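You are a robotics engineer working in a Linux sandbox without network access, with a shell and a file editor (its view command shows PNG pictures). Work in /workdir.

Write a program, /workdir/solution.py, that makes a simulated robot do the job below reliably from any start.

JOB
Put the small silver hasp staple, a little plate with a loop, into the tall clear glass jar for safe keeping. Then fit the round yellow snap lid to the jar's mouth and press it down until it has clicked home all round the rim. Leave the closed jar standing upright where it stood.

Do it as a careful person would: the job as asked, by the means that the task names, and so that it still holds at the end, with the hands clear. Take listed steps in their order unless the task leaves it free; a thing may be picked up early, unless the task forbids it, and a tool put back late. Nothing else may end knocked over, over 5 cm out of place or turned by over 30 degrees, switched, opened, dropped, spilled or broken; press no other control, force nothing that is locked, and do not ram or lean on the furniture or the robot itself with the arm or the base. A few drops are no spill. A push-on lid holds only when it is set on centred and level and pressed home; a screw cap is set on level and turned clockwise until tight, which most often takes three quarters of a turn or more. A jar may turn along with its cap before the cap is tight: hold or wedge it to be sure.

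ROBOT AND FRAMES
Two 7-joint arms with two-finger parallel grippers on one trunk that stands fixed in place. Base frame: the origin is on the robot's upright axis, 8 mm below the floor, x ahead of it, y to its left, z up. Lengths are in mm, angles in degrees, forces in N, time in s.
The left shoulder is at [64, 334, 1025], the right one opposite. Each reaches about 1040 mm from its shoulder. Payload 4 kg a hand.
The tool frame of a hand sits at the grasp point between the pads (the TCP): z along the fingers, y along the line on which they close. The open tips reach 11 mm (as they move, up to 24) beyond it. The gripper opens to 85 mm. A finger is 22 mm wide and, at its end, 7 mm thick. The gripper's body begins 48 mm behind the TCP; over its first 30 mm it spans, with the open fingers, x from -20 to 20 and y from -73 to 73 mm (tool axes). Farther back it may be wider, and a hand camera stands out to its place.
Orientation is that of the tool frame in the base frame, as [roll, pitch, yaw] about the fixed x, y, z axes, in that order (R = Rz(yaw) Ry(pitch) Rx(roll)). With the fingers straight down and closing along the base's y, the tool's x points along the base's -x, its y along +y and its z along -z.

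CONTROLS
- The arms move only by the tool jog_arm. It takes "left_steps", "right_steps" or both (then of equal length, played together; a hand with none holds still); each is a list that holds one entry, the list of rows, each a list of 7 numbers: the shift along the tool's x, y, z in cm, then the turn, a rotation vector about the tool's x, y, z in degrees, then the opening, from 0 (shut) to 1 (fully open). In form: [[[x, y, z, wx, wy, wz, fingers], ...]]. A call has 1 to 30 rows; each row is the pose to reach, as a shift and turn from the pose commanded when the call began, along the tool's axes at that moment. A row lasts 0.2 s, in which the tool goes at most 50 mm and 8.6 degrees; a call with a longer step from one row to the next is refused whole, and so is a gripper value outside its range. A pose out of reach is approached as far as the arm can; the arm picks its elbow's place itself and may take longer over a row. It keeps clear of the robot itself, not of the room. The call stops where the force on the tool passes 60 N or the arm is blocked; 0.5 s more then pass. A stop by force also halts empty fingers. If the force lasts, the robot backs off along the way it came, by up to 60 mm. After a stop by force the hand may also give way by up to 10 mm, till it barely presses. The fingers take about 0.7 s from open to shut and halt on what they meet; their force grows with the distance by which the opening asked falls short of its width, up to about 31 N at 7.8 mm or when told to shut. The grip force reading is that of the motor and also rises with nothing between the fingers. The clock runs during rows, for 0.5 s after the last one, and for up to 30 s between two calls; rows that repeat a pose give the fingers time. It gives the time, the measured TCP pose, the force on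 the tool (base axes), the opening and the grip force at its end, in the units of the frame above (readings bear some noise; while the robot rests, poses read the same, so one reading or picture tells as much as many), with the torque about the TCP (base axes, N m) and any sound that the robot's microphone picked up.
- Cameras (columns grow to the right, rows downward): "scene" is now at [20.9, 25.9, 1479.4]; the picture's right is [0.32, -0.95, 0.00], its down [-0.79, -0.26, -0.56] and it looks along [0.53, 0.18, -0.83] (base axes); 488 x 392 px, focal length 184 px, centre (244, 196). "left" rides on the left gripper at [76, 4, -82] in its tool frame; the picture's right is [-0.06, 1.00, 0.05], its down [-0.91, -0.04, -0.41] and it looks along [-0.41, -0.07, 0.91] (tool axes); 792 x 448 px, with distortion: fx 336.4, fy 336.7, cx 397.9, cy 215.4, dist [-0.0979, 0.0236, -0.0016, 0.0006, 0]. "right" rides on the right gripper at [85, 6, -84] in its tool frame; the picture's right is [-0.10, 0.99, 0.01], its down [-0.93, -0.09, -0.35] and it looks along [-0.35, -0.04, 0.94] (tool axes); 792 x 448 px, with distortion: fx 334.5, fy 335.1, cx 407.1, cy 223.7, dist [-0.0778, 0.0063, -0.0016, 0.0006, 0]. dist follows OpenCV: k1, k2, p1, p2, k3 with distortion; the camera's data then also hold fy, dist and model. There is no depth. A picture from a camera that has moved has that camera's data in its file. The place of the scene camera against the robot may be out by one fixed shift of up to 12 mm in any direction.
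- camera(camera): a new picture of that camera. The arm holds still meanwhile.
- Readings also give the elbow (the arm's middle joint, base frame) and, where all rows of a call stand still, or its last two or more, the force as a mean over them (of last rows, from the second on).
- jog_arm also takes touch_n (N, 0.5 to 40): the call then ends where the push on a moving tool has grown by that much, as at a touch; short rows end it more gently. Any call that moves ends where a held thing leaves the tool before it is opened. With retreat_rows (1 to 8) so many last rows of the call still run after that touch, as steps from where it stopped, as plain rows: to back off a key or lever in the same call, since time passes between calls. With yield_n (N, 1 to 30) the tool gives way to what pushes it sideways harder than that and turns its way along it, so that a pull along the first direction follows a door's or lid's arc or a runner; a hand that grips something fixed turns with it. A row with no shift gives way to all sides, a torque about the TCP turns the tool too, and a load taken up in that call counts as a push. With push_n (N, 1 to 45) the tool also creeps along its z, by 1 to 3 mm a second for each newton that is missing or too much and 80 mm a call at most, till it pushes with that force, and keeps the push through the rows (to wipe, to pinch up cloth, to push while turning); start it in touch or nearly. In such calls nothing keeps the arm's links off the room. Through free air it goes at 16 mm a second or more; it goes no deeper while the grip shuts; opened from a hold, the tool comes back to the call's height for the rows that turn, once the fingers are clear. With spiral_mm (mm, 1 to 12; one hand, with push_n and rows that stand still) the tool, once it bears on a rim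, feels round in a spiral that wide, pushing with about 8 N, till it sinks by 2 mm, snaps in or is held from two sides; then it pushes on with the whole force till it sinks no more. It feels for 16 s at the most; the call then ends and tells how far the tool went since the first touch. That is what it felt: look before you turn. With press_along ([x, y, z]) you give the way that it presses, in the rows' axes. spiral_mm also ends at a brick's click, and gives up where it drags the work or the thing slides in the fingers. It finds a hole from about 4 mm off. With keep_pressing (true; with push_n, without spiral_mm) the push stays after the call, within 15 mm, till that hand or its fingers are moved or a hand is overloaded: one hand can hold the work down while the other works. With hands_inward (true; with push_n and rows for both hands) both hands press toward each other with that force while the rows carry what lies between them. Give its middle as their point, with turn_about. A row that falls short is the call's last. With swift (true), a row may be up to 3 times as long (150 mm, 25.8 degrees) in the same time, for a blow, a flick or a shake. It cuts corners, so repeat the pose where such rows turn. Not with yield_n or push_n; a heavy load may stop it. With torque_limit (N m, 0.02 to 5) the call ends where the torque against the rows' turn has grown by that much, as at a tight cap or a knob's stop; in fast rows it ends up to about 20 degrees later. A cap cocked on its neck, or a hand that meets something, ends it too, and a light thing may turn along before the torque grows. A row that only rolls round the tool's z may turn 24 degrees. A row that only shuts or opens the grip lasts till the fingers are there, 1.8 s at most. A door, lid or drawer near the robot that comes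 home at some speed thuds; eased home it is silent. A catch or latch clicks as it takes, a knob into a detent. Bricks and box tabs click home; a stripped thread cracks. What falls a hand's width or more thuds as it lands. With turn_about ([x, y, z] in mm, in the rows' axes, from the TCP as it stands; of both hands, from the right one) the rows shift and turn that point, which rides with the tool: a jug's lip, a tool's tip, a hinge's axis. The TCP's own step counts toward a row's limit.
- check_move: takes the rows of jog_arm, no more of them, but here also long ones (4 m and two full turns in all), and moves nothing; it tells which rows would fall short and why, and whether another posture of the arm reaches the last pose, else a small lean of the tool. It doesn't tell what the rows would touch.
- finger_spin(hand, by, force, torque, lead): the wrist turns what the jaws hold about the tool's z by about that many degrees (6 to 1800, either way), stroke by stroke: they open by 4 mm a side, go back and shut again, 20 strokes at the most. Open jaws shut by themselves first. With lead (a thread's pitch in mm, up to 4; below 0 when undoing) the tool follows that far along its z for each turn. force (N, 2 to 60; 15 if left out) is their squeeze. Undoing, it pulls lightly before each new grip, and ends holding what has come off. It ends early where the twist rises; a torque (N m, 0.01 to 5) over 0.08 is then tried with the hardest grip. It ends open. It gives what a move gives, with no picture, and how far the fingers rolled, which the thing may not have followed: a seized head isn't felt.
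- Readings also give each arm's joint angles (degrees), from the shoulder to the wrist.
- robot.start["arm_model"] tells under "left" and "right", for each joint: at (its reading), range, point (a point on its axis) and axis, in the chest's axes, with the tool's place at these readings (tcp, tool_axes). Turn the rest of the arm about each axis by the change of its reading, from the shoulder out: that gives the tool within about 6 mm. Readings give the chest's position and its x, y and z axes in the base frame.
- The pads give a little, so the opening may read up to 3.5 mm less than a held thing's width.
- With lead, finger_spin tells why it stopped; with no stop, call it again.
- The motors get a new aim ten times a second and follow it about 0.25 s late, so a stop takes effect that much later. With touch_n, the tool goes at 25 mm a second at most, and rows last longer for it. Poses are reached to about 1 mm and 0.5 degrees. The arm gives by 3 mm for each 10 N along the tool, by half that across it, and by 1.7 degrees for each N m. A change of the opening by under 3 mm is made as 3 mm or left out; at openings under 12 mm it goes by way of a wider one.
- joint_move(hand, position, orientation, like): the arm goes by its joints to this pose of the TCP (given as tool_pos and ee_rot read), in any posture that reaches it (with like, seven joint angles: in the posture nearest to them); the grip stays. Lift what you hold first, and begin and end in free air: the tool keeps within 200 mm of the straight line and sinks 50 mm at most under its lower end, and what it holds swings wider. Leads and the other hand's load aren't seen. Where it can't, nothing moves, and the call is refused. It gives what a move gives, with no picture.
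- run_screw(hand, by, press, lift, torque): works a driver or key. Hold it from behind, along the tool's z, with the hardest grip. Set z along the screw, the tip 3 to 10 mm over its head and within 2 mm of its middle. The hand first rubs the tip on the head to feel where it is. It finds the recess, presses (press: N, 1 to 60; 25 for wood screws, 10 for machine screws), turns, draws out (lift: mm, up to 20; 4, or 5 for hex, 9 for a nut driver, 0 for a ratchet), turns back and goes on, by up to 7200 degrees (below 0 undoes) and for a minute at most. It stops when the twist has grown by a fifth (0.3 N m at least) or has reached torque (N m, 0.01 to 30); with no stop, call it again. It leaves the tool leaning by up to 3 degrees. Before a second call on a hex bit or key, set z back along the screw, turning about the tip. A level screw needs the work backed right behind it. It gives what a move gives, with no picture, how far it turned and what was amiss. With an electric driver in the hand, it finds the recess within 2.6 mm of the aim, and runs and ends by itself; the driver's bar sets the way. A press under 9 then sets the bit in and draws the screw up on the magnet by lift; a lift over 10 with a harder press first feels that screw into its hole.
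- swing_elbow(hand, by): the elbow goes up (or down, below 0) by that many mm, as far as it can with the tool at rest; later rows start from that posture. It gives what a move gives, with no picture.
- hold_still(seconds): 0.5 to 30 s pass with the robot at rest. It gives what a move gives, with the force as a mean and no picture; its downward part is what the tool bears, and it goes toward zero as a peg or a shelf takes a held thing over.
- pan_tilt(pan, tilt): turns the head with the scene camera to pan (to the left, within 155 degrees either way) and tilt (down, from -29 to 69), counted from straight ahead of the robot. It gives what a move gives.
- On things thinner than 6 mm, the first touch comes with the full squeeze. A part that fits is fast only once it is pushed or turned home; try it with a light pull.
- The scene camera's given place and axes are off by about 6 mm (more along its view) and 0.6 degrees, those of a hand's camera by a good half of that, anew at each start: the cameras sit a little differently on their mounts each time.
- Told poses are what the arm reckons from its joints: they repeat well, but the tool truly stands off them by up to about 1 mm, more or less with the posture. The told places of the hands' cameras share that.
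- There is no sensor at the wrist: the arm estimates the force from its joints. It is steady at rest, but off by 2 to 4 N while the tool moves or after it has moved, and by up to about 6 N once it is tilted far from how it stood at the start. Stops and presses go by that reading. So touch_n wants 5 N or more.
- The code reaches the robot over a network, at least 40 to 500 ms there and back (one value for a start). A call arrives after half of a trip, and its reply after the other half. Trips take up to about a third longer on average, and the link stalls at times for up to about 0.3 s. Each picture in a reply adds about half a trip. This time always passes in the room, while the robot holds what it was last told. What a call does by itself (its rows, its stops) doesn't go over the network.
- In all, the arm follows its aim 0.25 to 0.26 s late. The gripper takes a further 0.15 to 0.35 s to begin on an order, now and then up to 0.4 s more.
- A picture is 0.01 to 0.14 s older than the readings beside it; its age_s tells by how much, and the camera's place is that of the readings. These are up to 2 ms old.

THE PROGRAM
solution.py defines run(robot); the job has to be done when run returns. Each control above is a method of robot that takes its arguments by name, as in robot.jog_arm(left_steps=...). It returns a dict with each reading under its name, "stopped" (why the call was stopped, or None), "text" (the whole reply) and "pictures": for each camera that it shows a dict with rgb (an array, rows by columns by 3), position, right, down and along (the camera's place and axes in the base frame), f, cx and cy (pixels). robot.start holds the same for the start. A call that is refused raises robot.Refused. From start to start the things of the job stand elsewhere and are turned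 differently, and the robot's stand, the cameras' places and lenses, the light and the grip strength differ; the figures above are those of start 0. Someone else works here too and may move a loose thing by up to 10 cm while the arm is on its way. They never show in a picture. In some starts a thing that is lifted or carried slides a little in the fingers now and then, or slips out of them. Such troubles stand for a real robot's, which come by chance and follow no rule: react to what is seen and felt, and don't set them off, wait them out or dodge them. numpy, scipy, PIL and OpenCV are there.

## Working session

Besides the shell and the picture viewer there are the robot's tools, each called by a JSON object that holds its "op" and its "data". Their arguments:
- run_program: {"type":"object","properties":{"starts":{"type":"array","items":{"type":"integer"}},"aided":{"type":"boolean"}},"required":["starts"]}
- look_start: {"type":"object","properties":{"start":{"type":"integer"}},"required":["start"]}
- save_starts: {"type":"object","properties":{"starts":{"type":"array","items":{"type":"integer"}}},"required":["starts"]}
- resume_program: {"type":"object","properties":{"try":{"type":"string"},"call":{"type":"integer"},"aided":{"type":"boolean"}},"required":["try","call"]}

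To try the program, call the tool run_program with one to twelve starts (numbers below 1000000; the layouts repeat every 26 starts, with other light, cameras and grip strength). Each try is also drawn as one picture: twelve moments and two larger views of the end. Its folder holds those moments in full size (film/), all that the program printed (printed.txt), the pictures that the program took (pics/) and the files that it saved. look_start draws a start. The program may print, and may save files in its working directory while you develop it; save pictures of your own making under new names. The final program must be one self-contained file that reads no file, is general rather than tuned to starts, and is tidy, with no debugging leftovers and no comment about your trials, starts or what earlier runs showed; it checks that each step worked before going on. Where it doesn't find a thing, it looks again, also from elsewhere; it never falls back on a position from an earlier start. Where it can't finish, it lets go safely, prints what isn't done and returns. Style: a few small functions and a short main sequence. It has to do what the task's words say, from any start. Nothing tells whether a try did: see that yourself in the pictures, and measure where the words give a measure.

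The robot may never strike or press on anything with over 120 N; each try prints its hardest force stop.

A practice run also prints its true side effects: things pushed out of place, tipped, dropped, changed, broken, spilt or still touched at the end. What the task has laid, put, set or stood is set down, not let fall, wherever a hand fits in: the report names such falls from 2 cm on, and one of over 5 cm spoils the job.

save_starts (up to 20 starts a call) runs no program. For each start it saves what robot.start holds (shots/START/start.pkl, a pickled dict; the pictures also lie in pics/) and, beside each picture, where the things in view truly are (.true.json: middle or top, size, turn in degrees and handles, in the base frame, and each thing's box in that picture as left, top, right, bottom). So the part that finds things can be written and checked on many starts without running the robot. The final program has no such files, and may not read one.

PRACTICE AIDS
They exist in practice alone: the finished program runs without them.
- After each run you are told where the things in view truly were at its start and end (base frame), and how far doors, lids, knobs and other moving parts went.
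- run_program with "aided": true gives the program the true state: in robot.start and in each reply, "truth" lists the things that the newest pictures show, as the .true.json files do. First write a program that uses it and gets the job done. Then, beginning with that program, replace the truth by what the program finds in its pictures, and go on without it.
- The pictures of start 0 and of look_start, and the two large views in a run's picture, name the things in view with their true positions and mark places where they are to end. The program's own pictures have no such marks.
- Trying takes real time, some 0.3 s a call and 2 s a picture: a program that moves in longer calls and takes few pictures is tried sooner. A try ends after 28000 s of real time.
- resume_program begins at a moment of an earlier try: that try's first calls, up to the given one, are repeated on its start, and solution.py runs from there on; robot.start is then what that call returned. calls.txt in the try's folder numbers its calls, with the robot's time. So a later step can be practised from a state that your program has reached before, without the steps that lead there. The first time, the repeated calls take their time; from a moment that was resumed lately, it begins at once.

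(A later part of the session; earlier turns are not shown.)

```bash
cd /workdir && ls && cat parts/a_geometry.py parts/c_robot.py
```

```text
base.py
cal.pkl
cl.sh
data.py
dv.py
e1.py
e10.py
e11.py
e12.py
e13.py
e14.py
e2.py
e3.py
e4.py
e5.py
e6.py
e7.py
e8.py
e9.py
ed.py
lg.sh
lh.sh
lidlib.py
main.py
mk.sh
mont.py
ops.py
parts
parts_bak1
parts_bak2
parts_bak3
parts_bak4
parts_bak5
pics
pv.py
runs
seepics.py
shots
solution.py
start0
t1.py
t10.py
t11.py
t12.py
t13.py
t14.py
t2.py
t3.py
t4.py
t40.py
t41.py
t42.py
t43.py
t44.py
t45.py
t5.py
t6.py
t7.py
t8.py
t9.py
tmp
truth.pkl
v_core.py
v_find.py
v_staple.py
vis.py
"""Put the hasp staple into the glass jar, then fit the snap lid and press it home.

The lid is wider than a gripper opens, so both hands carry it between their open fingertips.
Lengths are in mm and angles in degrees. A hand's pose is (position, rotation matrix) in the base
frame; a thing's foot is the middle of its underside.
"""
from collections import namedtuple
from contextlib import contextmanager, suppress
from functools import partial
from itertools import count, product

import cv2
import numpy as np
from scipy import ndimage
from scipy.optimize import least_squares
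from scipy.spatial.transform import Rotation

UP = np.array([0.0, 0.0, 1.0])
HANDS = ("left", "right")
SIDE = {"left": 1, "right": -1}
SHOULDER = {hand: np.array([64.0, 334.0 * SIDE[hand], 1025.0]) for hand in HANDS}
UPPER_ARM, FOREARM, HAND_LENGTH, JAWS_OPEN = 421, 314, 310, 85
ARM_REACH, WRIST_BEND = 718, 104

JAR_RADIUS, JAR_HEIGHT, JAR_FLOOR = 50.0, 164.0, 5.0
LID_RADIUS, LID_HEIGHT, PLUG_HEIGHT = 49.5, 25.0, 9.5
SEAT_PLAY = 2.3
# How the staple can lie: its plate's level half width, other half width, slope and middle's height.
STAPLE_LIES = ((15, 11, 0, 1.5), (11, 15, 53, 13), (15, 11, 80, 11))

PINCH_POINT, PINCH_JAWS = np.array([0.0, 0.0, 16.0]), 50
RIM_PITCH, RIM_JAWS, RIM_PINCH, RIM_HEIGHT, RIM_GAP, RIM_FORCE = 45, 80, 76, 18, 10, 14
PRESS_PITCH, PRESS_JAWS, PRESS_OFFSET, PRESS_FORCES = 40, 44, 27, (36, 62)
TRAVEL_HEIGHT, CARRY_HEIGHT = 225, 190
TURN_PITCH, TURN_HEADING, TURN_OVERHANG = 53, 60, 33
# Turning the lid over: how far the right hand stands back from it and above it, its roll and its opening.
TURN_STEPS = ((60, 0, 90, 50), (0, 0, 90, 50), (0, 0, 90, 20), (0, 60, 90, 20), (0, 60, 0, 20),
              (0, 60, -90, 20), (0, 0, -90, 20), (0, 0, -90, 50), (60, 0, -90, 50), (60, 70, 0, 50))

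WORK_MIDDLE, WORK_HALF = np.array([720.0, 0.0, 0.0]), (270, 560, 0)
# Position, heading and pitch of the left and the right hand while they photograph the bench, or wait.
LOOKOUTS = ((((520, 310, 1090), -5, 38), ((520, -230, 1090), 10, 38)),
            (((610, 110, 1070), 20, 48), ((680, -370, 1050), 70, 32)),
            (((680, 450, 1050), -70, 32), ((610, -20, 1070), -20, 48)))
LOOKOUT_SHIFTS = ((0, 0, 0), (20, 70, 0), (20, -90, 0), (-60, 0, 0))
ASIDE = (((670, 470, 1060), -65, 30), ((670, -450, 1060), 65, 30))
BRIGHT, BLUE = np.float32([1, 1, 1]) / 3, np.float32([-0.6, -0.4, 1])

Staple = namedtuple("Staple", "score foot yaw")


class Setback(Exception):
    """A step's check has failed."""


# ---------------------------------------------------------------- geometry

def unit(heading):
    angle = np.radians(heading)
    return np.stack([np.cos(angle), np.sin(angle), 0 * angle], -1)


def bearing(way):
    return np.degrees(np.arctan2(way[..., 1], way[..., 0]))


def span(way):
    return np.hypot(way[..., 0], way[..., 1])


def grid(middle, half, step):
    axes = [np.arange(-(h // s), h // s + 1) * s for h, s in np.broadcast(half, step)]
    return (middle + np.stack(np.meshgrid(*axes, indexing="ij"), -1)).squeeze()


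def attitude(heading, pitch, lean=0):
    """Fingers along the heading and pitched down, camera on top, the whole hand leaning sideways."""
    return Rotation.from_euler("yxz", [pitch, lean, heading], degrees=True).as_matrix()[:, ::-1] * [1, -1, 1]


def tip_reach(jaws):
    """How far the fingertips stand beyond the TCP."""
    return np.sqrt(57.5 ** 2 - (jaws / 2 - 5.5) ** 2) - 33


def pose_with(tool_point, place, turn):
    return place - turn @ tool_point, turn


def rim_pose(foot, heading, gap=0, pitch=RIM_PITCH):
    """Both fingertips' upper corners on a circle round the lid, at the height of its rim."""
    place = foot + RIM_HEIGHT * UP - np.sqrt((LID_RADIUS + gap) ** 2 - RIM_JAWS ** 2 / 4) * unit(heading)
    return pose_with([11, 0, tip_reach(RIM_JAWS)], place, attitude(heading, pitch))


def can_reach(hand, pose):
    """Whether the pose leaves the arm some length, and the wrist some bend, to spare."""
    arm = pose[0] - HAND_LENGTH * pose[1][:, 2] - SHOULDER[hand]
    length = np.linalg.norm(arm)
    cosines = arm @ pose[1][:, 2] / length, (length ** 2 + FOREARM ** 2 - UPPER_ARM ** 2) / (2 * length * FOREARM)
    hand_angle, forearm_angle = np.degrees(np.arccos(np.clip(cosines, -1, 1)))
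    return length < ARM_REACH and hand_angle - forearm_angle < WRIST_BEND


def hand_balls(pose, jaws):
    """Middles and radii of balls that cover the fingers, knuckles, camera and wrist."""
    half, tip = jaws / 2, tip_reach(jaws)
    one_side = [(0, half + 3, tip - 9, 12), (0, half + 8, tip - 30, 15), (0, half / 2 + 30, tip - 55, 18),
                (0, half / 4 + 44, -65, 20), (88, 0, -95, 26), (58, 30, -155, 22), (-35, 0, -82, 24),
                *((0, 0, z, 47) for z in range(-115, -HAND_LENGTH, -38))]
    balls = np.array([(x, y * side, z, r) for x, y, z, r in one_side for side in (-1, 1)])
    return pose[0] + balls[:, :3] @ pose[1].T, balls[:, 3]


def clearance(pose, jaws, foot, height):
    """Distance from a hand to the wall of the jar, or to the rim of the lid."""
    middles, radii = hand_balls(pose, jaws)
    above = np.maximum(middles[:, 2] - foot[2] - height, 0)
    return (np.hypot(span(middles - foot) - JAR_RADIUS + 2, above) - radii - 2).min()


# ---------------------------------------------------------------- robot and scene

class Arms:
    """Moves the hands to poses in the base frame and keeps the newest readings."""

    def __init__(self, robot):
        self.robot, self.reading, self.heard = robot, robot.start, ""
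        self.aim = {hand: self.pose(hand) for hand in HANDS}
        self.jaws = dict.fromkeys(HANDS, JAWS_OPEN)

    def pose(self, hand):
        turn = Rotation.from_euler("xyz", self.reading[hand + "_ee_rot"], degrees=True)
        return np.array(self.reading[hand + "_tool_pos"]), turn.as_matrix()

    def opening(self, hand):
        return self.reading[hand + "_opening"]

    def force(self, hand):
        return np.array(self.reading[hand + "_wrist_force"])

    def pinches(self, hand):
        return self.jaws[hand] == 0 and self.opening(hand) > 0.3

    def corners(self, hand, edge):
        """The upper (edge 1) or lower (edge -1) corners of a hand's two fingertips."""
        (position, turn), jaws = self.pose(hand), self.opening(hand)
        return np.array([position + turn @ [11 * edge, side * jaws / 2, tip_reach(jaws)] for side in (-1, 1)])

    def unfold(self, goals):
        """Go to the goals by the joints, into postures with the elbows up and outward."""
        for hand, (position, turn) in goals.items():
            angles = Rotation.from_matrix(turn).as_euler("xyz", degrees=True)
            with suppress(self.robot.Refused):
                self.reading = self.robot.joint_move(hand=hand, position=position.tolist(), orientation=angles.tolist(),
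                                                     like=[-25 * SIDE[hand], 45, -45 * SIDE[hand], 80, 0, 60, 0])
                self.aim[hand] = position, turn
        self.move(goals)

    def move(self, goals, jaws=None, step=40, rest=0, give=6, **options):
        """Go straight to the goals; True unless the move was stopped or ended more than `give` off."""
        changes = {}
        for hand, (position, turn) in goals.items():
            start, axes = self.aim[hand]
            self.jaws[hand] = self.jaws[hand] if jaws is None else jaws
            changes[hand] = axes.T @ (position - start), Rotation.from_matrix(axes.T @ turn).as_rotvec(degrees=True)
        rows = min(int((np.linalg.norm(list(changes.values()), axis=2) / [step, 8]).max()) + 1, 30 - rest)
        shares = [min(row / rows, 1) for row in range(1, rows + rest + 1)]
        for hand, (shift, turn) in changes.items():
            options[hand + "_steps"] = [[[*s * shift / 10, *s * turn, self.jaws[hand] / JAWS_OPEN] for s in shares]]
        self.reading = self.robot.jog_arm(**options)
        self.heard += "".join(line for line in self.reading["text"].splitlines() if line.startswith("heard"))
        arrived = [hand for hand in goals
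                   if not self.reading["stopped"] and np.linalg.norm(self.pose(hand)[0] - goals[hand][0]) < give]
        self.aim.update({hand: goals[hand] if hand in arrived else self.pose(hand) for hand in goals})
        return len(arrived) == len(goals)

    def go(self, goals, **options):
        """A move that has to arrive."""
        if not self.move(goals, **options):
            raise Setback(self.reading["stopped"] or "a hand fell short of its goal")

    def shifted(self, hands, by):
        return {hand: (self.aim[hand][0] + by, self.aim[hand][1]) for hand in hands}

    def back_off(self, goals, **options):
        """Move out of contact; the robot halts such a move each time a thing leaves a hand."""
        return any(self.move(goals, **options) for _ in range(3))

    def rise(self, height):
        """Lift both hands straight up to at least this height, and open those that hold nothing."""
        self.back_off({hand: (position + max(height - position[2], 0) * UP, turn)
                       for hand, (position, turn) in self.aim.items()}, step=20)
        empty = [hand for hand in HANDS if self.jaws[hand] < JAWS_OPEN and not self.pinches(hand)]
        if empty:
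            self.move(self.shifted(empty, 0), jaws=JAWS_OPEN)


def stance(stands, shift=0):
    return {hand: (np.add(position, shift, dtype=float), attitude(heading, pitch))
            for hand, (position, heading, pitch) in zip(HANDS, stands)}


class Scene:
    """What is known of the bench and the things on it."""

    def __init__(self, arms):
        self.arms, self.mounts = arms, {hand: np.zeros(6) for hand in HANDS}
        self.bench = self.middle = self.jar = self.lid = self.staple_grip = None
        self.bench_error, self.misses, self.views, self.doubted = 30, 0, [], []

    def look(self, hands=HANDS):
        poses = {hand: self.arms.pose(hand) for hand in HANDS}
        jaws = {hand: self.arms.opening(hand) for hand in HANDS}
        return [View(hand, self.arms.robot.camera(camera=hand)["pictures"][hand], poses, jaws, self.mounts[hand])
                for hand in hands]

    def missing(self, thing):
        """Note a failed search, so that the next survey is made from elsewhere."""
        self.misses += 1
        return Setback(f"the {thing} is not seen where it was sought")

    def doubts(self, spot):
        """How often a look has failed to show the thing expected at this spot."""
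        return sum(span(spot - other) < 15 for other in self.doubted)

    def survey(self):
        """Photograph the bench from six places and find its height, the jar and the lid."""
        shift = LOOKOUT_SHIFTS[self.misses % len(LOOKOUT_SHIFTS)]
        middle, self.views = WORK_MIDDLE + shift, []
        for stands in LOOKOUTS:
            self.arms.unfold(stance(stands, shift))
            self.views += self.look()
        if self.bench is None:
            self.bench = max(np.arange(680.0, 900, 4),
                             key=lambda z: agreement(self.views, grid(middle + z * UP, WORK_HALF, 5)).mean())
        for _ in range(2):
            self.bench = calibrate(self.views, self.mounts, middle + self.bench * UP, self.bench_error)
        self.middle = middle + self.bench * UP
        self.jar, score = search(self.views, jar_evidence, self.middle, WORK_HALF, 5, (4, 3, 2, 1, 1))
        if score < 0.3:
            raise self.missing("jar")
        on_bench = match_lid(self.views, self.middle, WORK_HALF)
        on_jar = match_lid(self.views, self.seat(), (35, 35, 10))
        self.lid, score = max(on_bench, on_jar, key=lambda match: match[1])
        if score < 0.3:
            raise self.missing("lid")

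    def check_jar(self, views):
        """Call for a new survey if the jar seems gone, unless one has already confirmed this place."""
        total, weight = np.sum([jar_evidence(view, self.jar[None], 3) for view in views], 0)[:, 0]
        if weight > 0.4 and total < 0.2 * weight and not self.doubts(self.jar) and not self.lid_on_jar():
            self.doubted.append(self.jar)
            raise Setback("the jar seems to have moved")

    def staple_in_jar(self):
        return fit_staple(self.views, self.jar + JAR_FLOOR * UP, 32).score > 0.28

    def find_staple(self):
        """Of the glinting spots on the bench, the one most like the staple's plate."""
        def merit(glint, staple):
            remote = 1 + (span(staple.foot - self.jar) / 800) ** 2
            return glint * staple.score / remote / (1 + self.doubts(staple.foot))

        glints = metal_glints(self.views, self.middle, WORK_HALF, 6)
        found = [(glint, fit_staple(self.views, spot)) for glint, spot in glints]
        return max(found, key=lambda pair: merit(*pair))[1]

    def front_edge(self):
        """The direction into the bench, and how far along it the bench begins."""
        points = grid(self.middle, WORK_HALF, 4)
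        flat = agreement(self.views, points) - 0.4
        edges = product(unit(np.arange(-30, 31, 2)), range(400, 800, 5))
        return max(edges, key=lambda edge: flat[points @ edge[0] > edge[1]].sum())

    def seat(self):
        """Where the lid's foot is when it lies in the jar's mouth."""
        return self.jar + (JAR_HEIGHT - PLUG_HEIGHT + 1) * UP

    def perch(self):
        """Where the lid's foot is when it lies on the jar's rim and juts out toward the right hand."""
        return self.jar + JAR_HEIGHT * UP - TURN_OVERHANG * unit(TURN_HEADING)

    def lid_on_jar(self):
        return span(self.lid - self.jar) < JAR_RADIUS

    def lid_seated(self):
        return span(self.lid - self.jar) < 8 and self.lid[2] - self.seat()[2] < SEAT_PLAY

    def check_lid_seated(self):
        self.lid = spot_lid(self.look(), self.seat())
        if not self.lid_seated():
            raise Setback("the lid does not lie in the jar's mouth")

    def overhead(self):
        return (self.bench or 0) + TRAVEL_HEIGHT + 15


# ---------------------------------------------------------------- planning

def plan_reach(spots, jaws, obstacles, yaw=None):
    """The hand and attitude that best get down to these spots, if possible with the jaws along a yaw."""
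    options = []
    for hand, heading, pitch, lean in product(HANDS, range(-100, 101, 5), (45, 55, 65), (0, -15, 15)):
        turn = attitude(heading, pitch, lean)
        poses = [pose_with(PINCH_POINT, spot + 14 * UP, turn) for spot in spots]
        if all(can_reach(hand, (position + (TRAVEL_HEIGHT - 14) * UP, turn)) for position, _ in poses):
            room = min(clearance(pose, jaws, *obstacle) for pose in poses for obstacle in obstacles)
            skew = 0 if yaw is None else abs((heading - yaw) % 180 - 90)
            way = spots[0] - SHOULDER[hand]
            strain = 0.03 * abs(heading - bearing(way)) + 0.03 * span(way) - 0.1 * pitch + 0.4 * abs(lean)
            if room > 0:
                options.append((min(room, 25) - 0.15 * skew - strain, hand, turn))
    if not options:
        raise Setback("no hand can get there")
    return max(options, key=lambda option: option[0])[1:]


def rim_grips(foot, jar):
    """Pairs of headings from which the left and the right hand can hold the lid at this foot."""
    lifted, on_jar = np.r_[foot[:2], jar[2] + CARRY_HEIGHT], span(foot - jar) < JAR_RADIUS
    free = [[heading for heading in range(-114, 115, 3) if can_reach(hand, rim_pose(lifted, heading))
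             and (on_jar or clearance(rim_pose(foot, heading), RIM_JAWS, jar, JAR_HEIGHT) > 12)] for hand in HANDS]
    return [np.array(pair) for pair in product(*free) if 126 <= pair[1] - pair[0] <= 168]


def widest(grips):
    return max(map(np.ptp, grips), default=0)


def plan_carry(scene):
    """Headings for taking the lid and for setting it on: far apart, with little turn in between."""
    ends = rim_grips(scene.lid, scene.jar), rim_grips(scene.jar, scene.jar)
    width = min(map(widest, ends))
    if not width:
        raise Setback("the hands can't reach round the lid")
    pairs = product(*([grip for grip in grips if np.ptp(grip) == width] for grips in ends))
    return min(pairs, key=lambda pair: abs(pair[0][0] - pair[1][0]) + 0.5 * abs(pair[1].mean()))


def plan_slide(scene):
    """A place nearby on the bench to which the lid can slide and where both hands get round it."""
    inward, edge = scene.front_edge()

    def merit(spot):
        passing = span(np.linspace(scene.lid, spot, 20) - scene.jar)
        if spot @ inward < min(edge + 60, scene.lid @ inward - 1) or passing.min() < min(passing[0], 2.4 * JAR_RADIUS):
            return -np.inf
        return min(widest(rim_grips(spot, scene.jar)), 156) - 0.1 * span(spot - scene.lid)

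    return max(grid(scene.lid, (210, 210, 0), 14).reshape(-1, 3), key=merit)
```

```bash
cd /workdir && cat parts/d_task.py
```

```text
# ---------------------------------------------------------------- the staple

def pick_staple(arms, scene):
    """Look closely at the staple, feel for the bench beside it and pinch its loop."""
    staple = scene.find_staple()
    hand, turn = plan_reach([staple.foot], PINCH_JAWS, [(scene.jar, JAR_HEIGHT), (scene.lid, LID_HEIGHT)], staple.yaw)
    lean = abs(turn[2, 1])

    def above(height):
        return {hand: pose_with(PINCH_POINT, staple.foot + height * UP, turn)}

    arms.go(stance(ASIDE) | above(TRAVEL_HEIGHT), jaws=PINCH_JAWS)
    scene.check_jar(scene.look())
    arms.go(above(60), step=10, touch_n=10)
    near = fit_staple(scene.look([hand]), staple.foot)
    if near.score < 0.38:
        scene.doubted.append(staple.foot)
        raise scene.missing("staple")
    staple = near
    arms.go(above(30), step=10, touch_n=8)
    arms.move(above(-8), step=2, touch_n=6)
    floor = arms.corners(hand, -1)[:, 2].min() - 7 * lean + 0.3
    if abs(floor - scene.bench) > min(7, 2.5 + scene.bench_error):
        raise Setback("the fingers did not come down on the bench beside the staple")
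    scene.bench, scene.bench_error = floor, 0.4
    arms.move(arms.shifted([hand], (6 - 10 * lean) * UP))
    arms.move(arms.shifted([hand], 0), jaws=0, rest=2)
    scene.staple_grip = arms.aim[hand]
    arms.rise(scene.overhead())
    if not arms.pinches(hand):
        raise Setback("the fingers came up without the staple")


def lower_into_jar(arms, scene, hand):
    """Reach as deep into the jar as the hand fits, and let the staple go there."""
    heading = bearing(scene.jar - SHOULDER[hand])
    overs = [pose_with(PINCH_POINT, scene.jar + TRAVEL_HEIGHT * UP + ahead * unit(heading), attitude(heading, pitch))
             for pitch, ahead in ((80, 7), (72, 12), (65, 15), (58, 18), (51, 18), (45, 18))]
    position, turn = next((pose for pose in overs if can_reach(hand, pose)), overs[-1])
    depth = next(d for d in count(60) if clearance((position - d * UP, turn), 16, scene.jar, JAR_HEIGHT) < 3)
    arms.go(stance(ASIDE) | {hand: (position, turn)}, step=20)
    scene.check_jar(scene.look())
    arms.go(arms.shifted([hand], -depth * UP), step=5, touch_n=7)
    scene.check_jar(scene.look())
    if not arms.pinches(hand):
        raise Setback("the staple has slipped from the fingers")
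    arms.heard = ""
    arms.move(arms.shifted([hand], 0), jaws=arms.opening(hand) + 14, rest=4)
    if "thud" not in arms.heard:
        raise Setback("the staple was not heard to land")


def put_staple_back(arms, scene):
    for hand in filter(arms.pinches, HANDS):
        position, turn = scene.staple_grip
        arms.move(stance(ASIDE) | {hand: (position + TRAVEL_HEIGHT * UP, turn)})
        arms.move({hand: (position, turn)}, step=10, touch_n=8)
        arms.move(arms.shifted([hand], 0), jaws=PINCH_JAWS)
        arms.rise(scene.overhead())


def stow_staple(arms, scene):
    if not any(map(arms.pinches, HANDS)):
        if scene.staple_in_jar():
            return
        pick_staple(arms, scene)
    lower_into_jar(arms, scene, next(filter(arms.pinches, HANDS)))


# ---------------------------------------------------------------- the lid

def round_lid(foot, headings, gap, pitch=RIM_PITCH):
    return {hand: rim_pose(foot, heading, gap, pitch) for hand, heading in zip(HANDS, headings)}


class LidHold:
    """The lid squeezed between the four fingertips of both hands."""

    def __init__(self, arms, headings, pitch):
        self.arms, self.headings, self.pitch = arms, headings, pitch
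        self.squeeze, self.trim, self.idle = 8.0, 0.0, 0.0

    def across(self):
        return unit(self.headings.mean() + 90)

    def pressure(self):
        return (self.arms.force("left") - self.arms.force("right")) @ self.across() / 2

    def feel(self):
        """The lid's foot, from the circle through the fingertips; also evens out the next move's hold."""
        corners = np.vstack([self.arms.corners(hand, 1) for hand in HANDS])
        middle = corners.mean(0)
        flat = (corners - middle)[:, :2]
        middle[:2] += np.linalg.lstsq(np.c_[2 * flat, np.ones(4)], (flat ** 2).sum(1), rcond=None)[0][:2]
        if abs(span(corners - middle).mean() - LID_RADIUS) > 4.5:
            raise Setback("the lid is not between the hands")
        lacking = RIM_FORCE - (self.pressure() - self.idle)
        if abs(lacking) > 1.5:
            self.squeeze = np.clip(self.squeeze + 0.6 * lacking, 7, 20)
        self.trim += 0.35 * (corners[2:, 2].mean() - corners[:2, 2].mean())
        return middle - RIM_HEIGHT * UP

    def move(self, foot, step, jaws=None):
        for _ in range(3):
            inward = self.trim * UP - self.squeeze * self.across()
            goals = {hand: rim_pose(foot + SIDE[hand] * inward, heading, 0, self.pitch)
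                     for hand, heading in zip(HANDS, self.headings)}
            arrived = self.arms.move(goals, jaws, step, rest=2, give=40)
            felt = self.feel()
            if arrived:
                return felt
        raise Setback("the hands are held up")

    def take(self, foot):
        self.arms.move(round_lid(foot, self.headings, 0.6, self.pitch), step=4, rest=2)
        self.idle = self.pressure()
        for lift, jaws in ((0, RIM_JAWS), (0, RIM_JAWS), (0, RIM_PINCH), (20, RIM_PINCH)):
            self.move(foot + lift * UP, 4, jaws)

    def carry(self, start, end, headings, height):
        """Lift the lid from one foot to a height and bring it over another."""
        way = np.linspace(np.r_[start[:2], height], np.r_[end[:2], height], 3)
        for foot, self.headings in zip(way, np.linspace(self.headings, headings, 3)):
            self.move(foot, 15)

    def lower(self, foot):
        """Centre the lid exactly above a foot, then go down to it slowly."""
        aim = above = foot + 22 * UP
        for _ in range(5):
            miss = above - self.move(aim, 5)
            if span(miss) < 0.4:
                break
            aim = aim + miss
        return self.move(aim + foot - above, 2)

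    def release(self):
        """Take the squeeze off and open the fingers where they are, then draw them back."""
        for back in (0, RIM_GAP):
            self.arms.back_off({hand: (self.arms.pose(hand)[0] - back * unit(heading), attitude(heading, self.pitch))
                                for hand, heading in zip(HANDS, self.headings)}, jaws=JAWS_OPEN, step=7, rest=2)


def slide_lid(arms, scene):
    """Draw the lid over the bench with a fingertip, to where both hands can take it."""
    spot = plan_slide(scene)
    hand, turn = plan_reach([scene.lid + 20 * UP, spot + 20 * UP], 0, [(scene.jar, JAR_HEIGHT)])

    def above(height):
        return {hand: pose_with([-11, 0, tip_reach(0)], scene.lid + height * UP, turn)}

    arms.go(stance(ASIDE) | above(TRAVEL_HEIGHT), jaws=0)
    arms.go(above(LID_HEIGHT + 10), step=10, touch_n=10)
    if arms.move(above(LID_HEIGHT - 16), step=2, touch_n=6):
        raise Setback("the fingertip did not meet the lid")
    arms.move(arms.shifted([hand], -8 * UP), step=3, give=40)
    arms.move(arms.shifted([hand], spot - scene.lid), step=6, give=40)
    arms.rise(scene.overhead())


def reach_round_lid(arms, scene):
    """Bring the fingertips down beside the lid's rim, looking on the way; return its foot and if it is upturned."""
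    headings = plan_carry(scene)[0]
    arms.go(round_lid(np.r_[scene.lid[:2], scene.bench + CARRY_HEIGHT + 25], headings, RIM_GAP), jaws=RIM_JAWS)
    views = scene.look()
    scene.check_jar(views)
    foot = spot_lid(views, scene.lid, (10, 10, 0))
    arms.go(round_lid(foot + 2 * UP, headings, RIM_GAP), step=8, touch_n=10)
    views = scene.look()
    foot = spot_lid(views, foot)
    return foot, all(seal_shows(view, foot) for view in views)


@contextmanager
def lid_over_jar(arms, scene, foot, pitch=RIM_PITCH):
    """Hold the lid above the jar; let go afterwards, or on a setback first put it back where it lay."""
    (first, last), height = plan_carry(scene), scene.bench + CARRY_HEIGHT
    hold = LidHold(arms, first, pitch)
    try:
        hold.take(foot)
        hold.carry(foot, scene.jar, last, height)
        yield hold
    except Setback:
        hold.carry(hold.feel(), foot, first, height)
        hold.move(foot, 8)
        raise
    finally:
        hold.release()


def turn_lid_over(arms, scene, foot):
    """Lay an upturned lid on the jar's rim, pinch the part that juts out, roll it over and lay it back."""
    low_grip = np.r_[foot[:2], max(foot[2] - 2, scene.bench - 5)]
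    with lid_over_jar(arms, scene, low_grip, TURN_PITCH) as hold:
        hold.lower(scene.perch() - 7 * UP)
    arms.rise(scene.overhead())

    def at(back, lift, roll):
        place = scene.perch() + (LID_HEIGHT / 2 + lift) * UP - (LID_RADIUS / 2 + back) * unit(TURN_HEADING)
        return {"right": pose_with([0, 0, tip_reach(LID_HEIGHT)], place, attitude(TURN_HEADING, 0, roll))}

    arms.move(stance(ASIDE))
    arms.unfold(at(90, 90, 30))
    for done, (*pose, jaws) in enumerate(TURN_STEPS):
        if not arms.move(at(*pose), jaws=jaws, step=8, rest=2):
            for *pose, jaws in reversed(TURN_STEPS[:done]):
                arms.move(at(*pose), jaws=jaws, step=8, rest=2)
            raise Setback("the lid could not be turned over")


def set_lid_on(arms, scene, foot):
    """Lower the lid into the jar's mouth; where it rides on the rim, try again close by."""
    with lid_over_jar(arms, scene, np.r_[foot[:2], max(foot[2], scene.bench)]) as hold:
        slid = 0
        for aside in (0, *3.5 * unit(np.arange(0, 360, 60)), 0):
            felt = hold.lower(scene.seat() + aside - (7 + slid) * UP)
            seen = spot_lid(scene.look(), felt)
            slid, proud = seen[2] - felt[2], seen[2] - scene.seat()[2]
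            if proud < SEAT_PLAY:
                break
        if not -4.5 < proud < 7:
            raise Setback("the lid does not sink into the jar's mouth")


def press_lid(arms, foot, headings):
    """Press with four fingertips spaced round the lid, harder and harder until it has snapped."""
    tips = np.array([-11, 0, tip_reach(PRESS_JAWS)])
    spots = {hand: foot + LID_HEIGHT * UP + SIDE[hand] * PRESS_OFFSET * unit(headings.mean() + 90) for hand in HANDS}

    def above(height):
        return {hand: pose_with(tips, spots[hand] + height * UP, attitude(heading, PRESS_PITCH))
                for hand, heading in zip(HANDS, headings)}

    def load():
        return sum(arms.force(hand)[2] for hand in HANDS)

    arms.rise(foot[2] + 75)
    arms.go(above(30), jaws=PRESS_JAWS, step=20)
    arms.go(above(5), step=5, rest=2)
    idle = load()
    for _ in range(16):
        drift = {hand: (arms.corners(hand, -1).mean(0) - spots[hand]) * [1, 1, 0] for hand in HANDS}
        arms.move({hand: (position - 4.5 * UP - drift[hand], turn) for hand, (position, turn) in arms.aim.items()},
                  step=3, rest=2, give=80)
        if load() - idle > PRESS_FORCES["snap" not in arms.heard]:
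            break
    arms.back_off(above(18), step=4)
    arms.rise(foot[2] + 75)
    if "snap" not in arms.heard:
        raise Setback("the lid did not snap")


def fit_lid(arms, scene):
    if not scene.lid_on_jar() and widest(rim_grips(scene.lid, scene.jar)) < 141:
        slide_lid(arms, scene)
        scene.survey()
    foot, upturned = reach_round_lid(arms, scene)
    if upturned:
        turn_lid_over(arms, scene, foot)
        raise Setback("the lid lay upside down and had to be turned over")
    set_lid_on(arms, scene, foot)
    scene.check_lid_seated()


def close_jar(arms, scene):
    if not scene.lid_seated():
        fit_lid(arms, scene)
    press_lid(arms, scene.lid, plan_carry(scene)[1])
    scene.check_lid_seated()


# ---------------------------------------------------------------- the job

def persist(step, arms, scene, tries=8):
    """Survey the bench and try the step, anew after each setback; True once it has worked."""
    for _ in range(tries):
        try:
            scene.survey()
            step(arms, scene)
            return True
        except (Setback, arms.robot.Refused) as setback:
            print(f"{step.__name__}: {setback}")
        finally:
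            arms.rise(scene.overhead())
    return False


def run(robot):
    arms = Arms(robot)
    scene = Scene(arms)
    if not persist(stow_staple, arms, scene):
        put_staple_back(arms, scene)
        print("Not done: the staple is not in the jar, and the lid is not on.")
    elif not persist(close_jar, arms, scene):
        print("Not done: the staple is in the jar, but the lid is not pressed home.")
    else:
        print("Done: the staple is in the jar and the lid has snapped home.")
    arms.move(stance(ASIDE))
```

```bash
cd /workdir && cat parts/b_vision.py; cat parts/z_dev.py; cat mk.sh lh.sh cl.sh; cat parts/e13.py e13.py 2>/dev/null
```

```text
# ---------------------------------------------------------------- pictures

class View:
    """A hand camera's picture, with corrections to the camera's place and a mask over the hands."""

    def __init__(self, hand, picture, poses, jaws, mount):
        self.picture, self.mount, self.nudge = picture, mount, np.zeros(3)
        self.colour = np.log(picture["rgb"].astype(np.float32) + 12)
        self.grey = self.colour.mean(2)
        self.free = np.zeros(self.grey.shape, np.float32)
        self.free[3:-3, 3:-3] = 1
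        for other in HANDS:
            (self.mask_fingers if other == hand else self.mask_hand)(poses[other], jaws[other])

    def mask_fingers(self, pose, jaws):
        half, tip = jaws / 2, tip_reach(jaws)
        outline = [(14, half - 4, tip + 4), (14, half + 15, tip + 4), (14, half - 4, tip - 45),
                   (24, half + 38, tip - 45), (24, 76, -50), (24, 0, -50)]
        for side in (-1, 1):
            finger = np.array([(x * face, y * side, z) for x, y, z in outline for face in (-1, 1)])
            pixels = self.project(pose[0] + finger @ pose[1].T)
            cv2.fillConvexPoly(self.free, cv2.convexHull(pixels.astype(np.int32)), 0)

    def mask_hand(self, pose, jaws):
        middles, radii = hand_balls(pose, jaws)
        eye, axes = self.place()
        for pixel, radius, depth in zip(self.project(middles), radii, (middles - eye) @ axes[2]):
            if depth > 2 * radius:
                cv2.circle(self.free, pixel.astype(int).tolist(), int(1.3 * radius * self.picture["f"] / depth), 0, -1)

    def place(self):
        told = np.array([self.picture[name] for name in ("right", "down", "along")])
        turn = Rotation.from_rotvec(self.mount[3:], degrees=True).as_matrix()
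        return self.picture["position"] + self.mount[:3] @ told + self.nudge, turn @ told

    def project(self, points):
        eye, axes = self.place()
        x, y, z = np.moveaxis((points - eye) @ axes.T, -1, 0)
        x, y = x / np.maximum(z, 1), y / np.maximum(z, 1)
        lens = self.picture
        k1, k2, p1, p2, k3 = lens["dist"]
        r2 = np.minimum(x * x + y * y, 4)
        gain = 1 + r2 * (k1 + r2 * (k2 + r2 * k3)) + np.clip(2 * (p1 * y + p2 * x), -0.1, 0.1)
        return np.stack([lens["f"] * (x * gain + p2 * r2) + lens["cx"],
                         lens["fy"] * (y * gain + p1 * r2) + lens["cy"]], -1) - 0.5

    def sample(self, image, points):
        """The image's values at these points of the room, and whether each is in sight."""
        pixels = self.project(points).astype(np.float32)
        return (cv2.remap(image, pixels, None, cv2.INTER_LINEAR, borderMode=cv2.BORDER_REPLICATE),
                cv2.remap(self.free, pixels, None, cv2.INTER_NEAREST))


def blur(image, sigma):
    return cv2.GaussianBlur(image, (0, 0), sigma)


def texture(view, points, sigma=0.7):
    flat, seen = view.sample(blur(view.grey, sigma), points)
    detail = blur(flat, 0.8) - blur(flat, 4)
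    return detail / np.sqrt(blur(detail ** 2, 3) + 1e-5) * seen, seen


def agreement(views, points):
    """Near 1 where the views show the same texture at a level sheet of points, else near 0."""
    maps, seen = np.array([texture(view, points, 2) for view in views]).swapaxes(0, 1)
    power = (maps ** 2).sum(0)
    return blur(maps.sum(0) ** 2 - power, 4) / (blur((seen.sum(0) - 1) * power, 4) + 0.3)


def vertex(before, peak, after):
    return 0.5 * (before - after) / (before - 2 * peak + after - 1e-9)


def match_patches(views, middle, step=1.5, wide=22, slack=9):
    """Patches of bench seen twice: both views' numbers and where each view puts the patch."""
    points = grid(middle, WORK_HALF, step)
    maps, seen = zip(*(texture(view, points) for view in views))
    eyes = np.array([view.place()[0] for view in views])
    for row, col in product(*(range(wide, size - wide, 20) for size in points.shape[:2])):
        window, spot = np.s_[row - wide:row + wide + 1, col - wide:col + wide + 1], points[row, col]
        nearest = [k for k in np.argsort(np.linalg.norm(eyes - spot, axis=1)) if seen[k][window].all()]
        for a, b in ((a, b) for n, a in enumerate(nearest[:2]) for b in nearest[n + 1:]):
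            fit = cv2.matchTemplate(maps[b][window], maps[a][window][slack:-slack, slack:-slack], cv2.TM_CCOEFF_NORMED)
            i, j = np.unravel_index(fit.argmax(), fit.shape)
            if fit[i, j] > 0.6 and 0 < min(i, j) and max(i, j) < 2 * slack:
                shift = [i + vertex(*fit[i - 1:i + 2, j]) - slack, j + vertex(*fit[i, j - 1:j + 2]) - slack, 0]
                yield a, b, spot, spot + step * np.array(shift)


def calibrate(views, mounts, middle, doubt):
    """Adjust the cameras' places until the views agree on the bench top; return its height."""
    matches = list(match_patches(views, middle))
    if len(matches) < 30:
        raise Setback("the bench top can't be made out")
    pairs = np.array([match[:2] for match in matches])
    rise = np.zeros(1)
    unknowns = [rise, *mounts.values(), *(view.nudge for view in views)]
    spread = np.r_[doubt, [2.5, 2.5, 3.5, 0.3, 0.3, 0.3] * 2, [0.4] * 3 * len(views)]

    def places():
        return [np.array(part)[pairs] for part in zip(*(view.place() for view in views))]

    def misfit(values):
        for unknown, part in zip(unknowns, np.split(values, np.cumsum([len(u) for u in unknowns]))):
            unknown[:] = part
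        eyes, axes = places()
        ways = np.einsum("npij,npi->npj", axes, rays)
        hits = eyes + ways * (middle[2] + rise - eyes[..., 2:]) / ways[..., 2:]
        gaps = (hits[:, 0, :2] - hits[:, 1, :2]) / 0.5
        size = (gaps ** 2).sum(1, keepdims=True) + 1e-9
        return np.r_[(gaps * np.sqrt(np.log1p(size) / size)).ravel(), values / spread]

    old_eyes, old_axes = places()
    rays = np.einsum("npij,npj->npi", old_axes, np.array([match[2:] for match in matches]) - old_eyes)
    misfit(least_squares(misfit, np.concatenate(unknowns), x_scale=spread, ftol=1e-4, max_nfev=40).x)
    return middle[2] + rise[0]


# ---------------------------------------------------------------- finding things

def jar_evidence(view, feet, band):
    """How much darker the glass is than its background along both upright outlines."""
    way = view.place()[0] - feet
    swing = np.degrees(np.arccos(JAR_RADIUS / np.maximum(span(way), JAR_RADIUS)))
    axis = feet[:, None] + np.linspace(22, JAR_HEIGHT - 6, int(50 / band))[:, None] * UP
    total = weight = 0
    for side in (-1, 1):
        out = unit(bearing(way) + side * swing)[:, None]
        outer, seen = view.sample(view.grey, axis + (JAR_RADIUS + band) * out)
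        inner, also = view.sample(view.grey, axis + (JAR_RADIUS - band) * out)
        seen = seen * also * (span(way) > JAR_RADIUS + 15)[:, None]
        total += (np.clip((outer - inner) / 0.2, -1, 1) * seen).mean(1) / 2
        weight += seen.mean(1) / 2
    return total, weight


def lid_evidence(view, feet, band):
    """How much yellower the lid is than what shows just beyond its edge."""
    out = unit(np.arange(0, 360, 5 * max(band, 1)))
    near = (view.place()[0] - feet) @ out.T > LID_RADIUS + 10
    axis = feet[:, None] + np.where(near, PLUG_HEIGHT, LID_HEIGHT - 1)[..., None] * UP
    yellow = view.colour @ (0.5 * BRIGHT - BLUE)
    outer, seen = view.sample(yellow, axis + (LID_RADIUS + band) * out)
    inner, also = view.sample(yellow, axis + (LID_RADIUS - band) * out)
    return (np.tanh((inner - outer) / 0.25) * seen * also).mean(1), (seen * also).mean(1)


def plate_evidence(lie, view, poses, band):
    """How clearly all four edges of the staple's plate show; a pose is foot and yaw."""
    across, along, slope, height = lie
    first = unit(poses[:, 3])
    second = unit(poses[:, 3] + 90) * np.cos(np.radians(slope)) + UP * np.sin(np.radians(slope))
    image = view.colour @ np.c_[BRIGHT / 0.15, BLUE / 0.08]
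    scores, seen = [], 1
    for out, reach, way, length in ((first, across, second, along), (second, along, first, across)):
        line = poses[:, None, :3] + height * UP + np.linspace(3 - length, length - 3, 8)[:, None] * way[:, None]
        for side in (-1, 1):
            outer, free = view.sample(image, line + side * (reach + band) * out[:, None])
            step = view.sample(image, line + side * (reach - band) * out[:, None])[0] - outer
            halves = np.tanh(step).reshape(-1, 2, 4, 2).mean(2)
            scores.append((abs(halves[..., 0]) + halves[..., 1]) / 2)
            seen = seen * free.mean(1)
    return np.sort(np.hstack(scores), 1)[:, :6].mean(1) * seen, seen


def search(views, evidence, pose, half, step, bands):
    """The pose with the best evidence and its score, sought on ever finer grids."""
    best = -1
    for band in bands:
        poses = grid(pose, half, step).reshape(-1, len(pose))
        total, weight = np.hstack([np.sum([evidence(view, part, band) for view in views], 0)
                                   for part in np.array_split(poses, len(poses) // 8000 + 1)])
        scores = total / (weight + 0.15 * len(views))
        pose, best = poses[scores.argmax()], max(best, scores.max())
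        half, step = np.minimum(half, step), np.divide(step, 2)
    return pose, best


def match_lid(views, foot, half):
    return search(views, lid_evidence, foot, half, 5, (4, 3, 2, 1.2, 0.8))


def spot_lid(views, foot, half=(10, 10, 15)):
    """The foot of a lid that should be right under both cameras."""
    foot, score = match_lid(views, foot, half)
    if score < 0.3:
        raise Setback("the lid is not seen under the hands")
    return foot


def seal_shows(view, foot):
    """Whether a close view shows the grey seal within the lid's outline: then it lies upside down."""
    arc = unit(bearing(view.place()[0] - foot) + np.arange(-40, 41, 4))
    points = foot + LID_HEIGHT * UP + np.arange(36, LID_RADIUS - 2, 0.5)[:, None, None] * arc
    yellow = view.sample(view.colour @ -BLUE, points)[0].mean(1)
    return yellow.min() < 0.72 * yellow[:6].mean()


def fit_staple(views, foot, half=10):
    fits = [search(views, partial(plate_evidence, lie), [*foot, 0], (half, half, 0, 180 if lie[2] else 90),
                   (2, 2, 1, 12), (2.5, 1.5, 1.5)) for lie in STAPLE_LIES]
    pose, score = max(fits, key=lambda fit: fit[1])
    return Staple(score, pose[:3], pose[3])


def metal_glints(views, middle, half, most):
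    """Strength and place of small spots that are bluer than the bench and shine anew in each view."""
    points = grid(middle + 3 * UP, half, 2)
    details, seen = [], []
    for view in views:
        flat, free = view.sample(view.colour @ np.c_[BRIGHT, BLUE], points)
        coarse = ndimage.median_filter(blur(flat, 1)[1::3, 1::3], (11, 11, 1))
        details.append(flat - cv2.resize(coarse, flat.shape[1::-1]))
        seen.append(cv2.erode(free, np.ones((9, 9)))[..., None])
    details, seen = np.array(details), np.array(seen)
    mean = (details * seen).sum(0) / (seen.sum(0) + 1e-6)
    change = (abs(details - mean) * seen).sum(0) / (seen.sum(0) + 0.5)
    metal = np.sqrt(np.clip(mean[..., 1], 0, 0.2) * np.minimum(change[..., 0] + 0.2 * abs(mean[..., 0]), 0.3))
    blob = blur(metal, 3) - 1.5 * blur(metal, 12)
    peaks = blob == ndimage.maximum_filter(blob, 21)
    best = np.argsort(-blob[peaks])[:most]
    return list(zip(blob[peaks][best], points[peaks][best] - 3 * UP))




# ======== dev logging
import pickle as _pk, inspect as _in
np.set_printoptions(precision=2, suppress=True, linewidth=220)
_LOG=open('log.txt','w'); _PICS=[]; _T={}
def _log(*a): print(*a,file=_LOG,flush=True)
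def _who(): return '/'.join(f.function for f in _in.stack()[2:5] if not f.function.startswith(('_','<','go','persist','run')))
def _truth(rep):
    for t in rep.get('truth') or []:
        if t['name'] in ('lid','glass storage jar','hasp staple'):
            v=(t['centre'],t['tilt'],t['yaw'])
            if _T.get(t['name'])!=v: _T[t['name']]=v; _log('      TRUTH',t['name'],*v)
_move=Arms.move
def _m(self,goals,*a,**kw):
    ok=_move(self,goals,*a,**kw); r=self.reading
    _log(r['clock'],_who(),a or kw,ok,r['stopped'] or '',[l for l in r['text'].splitlines() if l.startswith('heard')] or '')
    for h in goals: _log('     ',h[0],self.pose(h)[0],'err',(self.pose(h)[0]-goals[h][0]).round(1),'hd',round(bearing(goals[h][1][:,2])),'F',r[h+'_wrist_force'],'op',r[h+'_opening'],np.round(r[h+'_joint angles']).astype(int))
    return ok
Arms.move=_m
def _look(self,hands=HANDS):
    poses={h:self.arms.pose(h) for h in HANDS}; jaws={h:self.arms.opening(h) for h in HANDS}; out=[]
    for h in hands:
        rep=self.arms.robot.camera(camera=h); _truth(rep); v=View(h,rep['pictures'][h],poses,jaws,self.mounts[h]); out.append(v)
        p=dict(rep['pictures'][h]); p['rgb']=cv2.imencode('.png',p['rgb'])[1]
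        _PICS.append(dict(hand=h,picture=p,poses=poses,jaws=jaws,mount=v.mount,nudge=v.nudge,who=_who(),truth=dict(_T),bench=self.bench,jar=self.jar)); _log('   pic',len(_PICS)-1,h)
    return out
Scene.look=_look
def _wrap(name,fmt=lambda r:r):
    f=globals()[name]
    def _g(*a,**k):
        r=f(*a,**k); _log('  ',name,_who(),fmt(r)); return r
    globals()[name]=_g
for _n in ('calibrate','fit_staple','plan_carry','plan_slide'): _wrap(_n)
_wrap('plan_reach',lambda r:(r[0],round(bearing(r[1][:,2])),r[1][2]))
_wrap('metal_glints',lambda r:np.array([g for g,p in r])*100)
_search=search
def search(views,ev,*a):
    r=_search(views,ev,*a)
    if hasattr(ev,'__name__'): _log('   search',ev.__name__,_who(),r[0],round(r[1],2))
    return r
_cj=Scene.check_jar
def _c(self,views):
    _log('   check_jar',np.sum([jar_evidence(v,self.jar[None],3) for v in views],0)[:,0]); _cj(self,views)
Scene.check_jar=_c
_feel=LidHold.feel
def _f(self):
    r=_feel(self); _log('   felt',r,'squeeze',round(self.squeeze,1),'pressure',round(self.pressure()-self.idle,1),'idle',round(self.idle,1),'trim',round(self.trim,1)); return r
LidHold.feel=_f
_run=run
def run(robot):
    try: _run(robot)
    finally: _pk.dump(_PICS,open('views.pkl','wb'))
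cat parts/[a-d]_*.py > main.py
cat main.py "$@" > solution.py
python3 -c "import main"
# compact lid log
grep -v '   pic\|fit_staple\|calibrate' runs/$1/log.txt | sed 's/np.float[0-9]*//g; s/; the commanded pose.*//; s/ \[[ 0-9-]*\]$//; s/{.step.: \([0-9]*\).*give.: 40}/s\1/; s/  */ /g; s/ hd -*[0-9]*//' | awk "/${2:-plan_carry}/{f=1} f" | awk '/unfold/{s=2;next} s>0{s--;next} {print}' | awk '/^[0-9]/{printf "\n%s",$0;next} /^ [lr] /{sub(/^ [lr] \[[^]]*\]/,"|");printf " %s",$0;next} /felt/{printf "%s",$0;next} {printf "\n%s",$0}' | head -${3:-60} | cut -c1-260
awk -v a=$2 -v b=$3 '$1>=a && $1<=b {printf "%s:%s%.1f ", $1, substr($4,1,3), $2-t} {t=$2}' runs/$1/calls.txt; echo
def _run(robot):
    arms = Arms(robot); scene = Scene(arms)
    scene.bench, scene.bench_error = 781, 0.4
    print(persist(close_jar, arms, scene, 3))
```

```bash
cd /workdir && ls runs | tail -30; sh lh.sh 046_start61 plan_carry 45; cat t45.py; cat ed.py
```

```text
039_start53
039_start55
039_start57
039_start59
039_start60
039_start62
039_start64
039_start65
039_start77
040_start25
041_start1003
041_start2018
041_start3060
041_start4102
041_start5013
041_start54
041_start56
041_start58
041_start6017
041_start61
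041_start71
041_start74
042_start1003
042_start4102
042_start61
042_start71
043_start61
044_start61
045_start61
046_start61
import main,json,glob
from main import *
J={}
for s in range(26):
    for f in glob.glob(f'shots/{s}/pics/*.true.json'):
        T=json.load(open(f)); T=T if isinstance(T,list) else T.get('things',T)
        for t in T:
            if t['name']=='glass storage jar': J[s]=np.array(t['centre'])-82*UP
def w(jar,reach,pitch,h):
    main.ARM_REACH=reach; main.RIM_JAWS=85
    fr=[[k for k in range(-114,115) if can_reach(hand,rim_pose(jar+h*UP,k,0,pitch))] for hand in HANDS]
    return max(fr[1])-min(fr[0])
if __name__=='__main__':
  for s,j in J.items():
    r=[w(j,*a) for a in ((718,45,190),(725,45,190),(725,45,178),(730,45,178),(725,40,178),(725,35,178),(725,50,178))]
    if r[0]<165: print(s,j,r)
  print(len(J))
def sub(f,*pairs):
    f='/workdir/parts/'+f; s=open(f).read()
    for a,b in zip(pairs[::2],pairs[1::2]):
        assert s.count(a)==1,(s.count(a),a)
        s=s.replace(a,b)
    open(f,'w').write(s)
```

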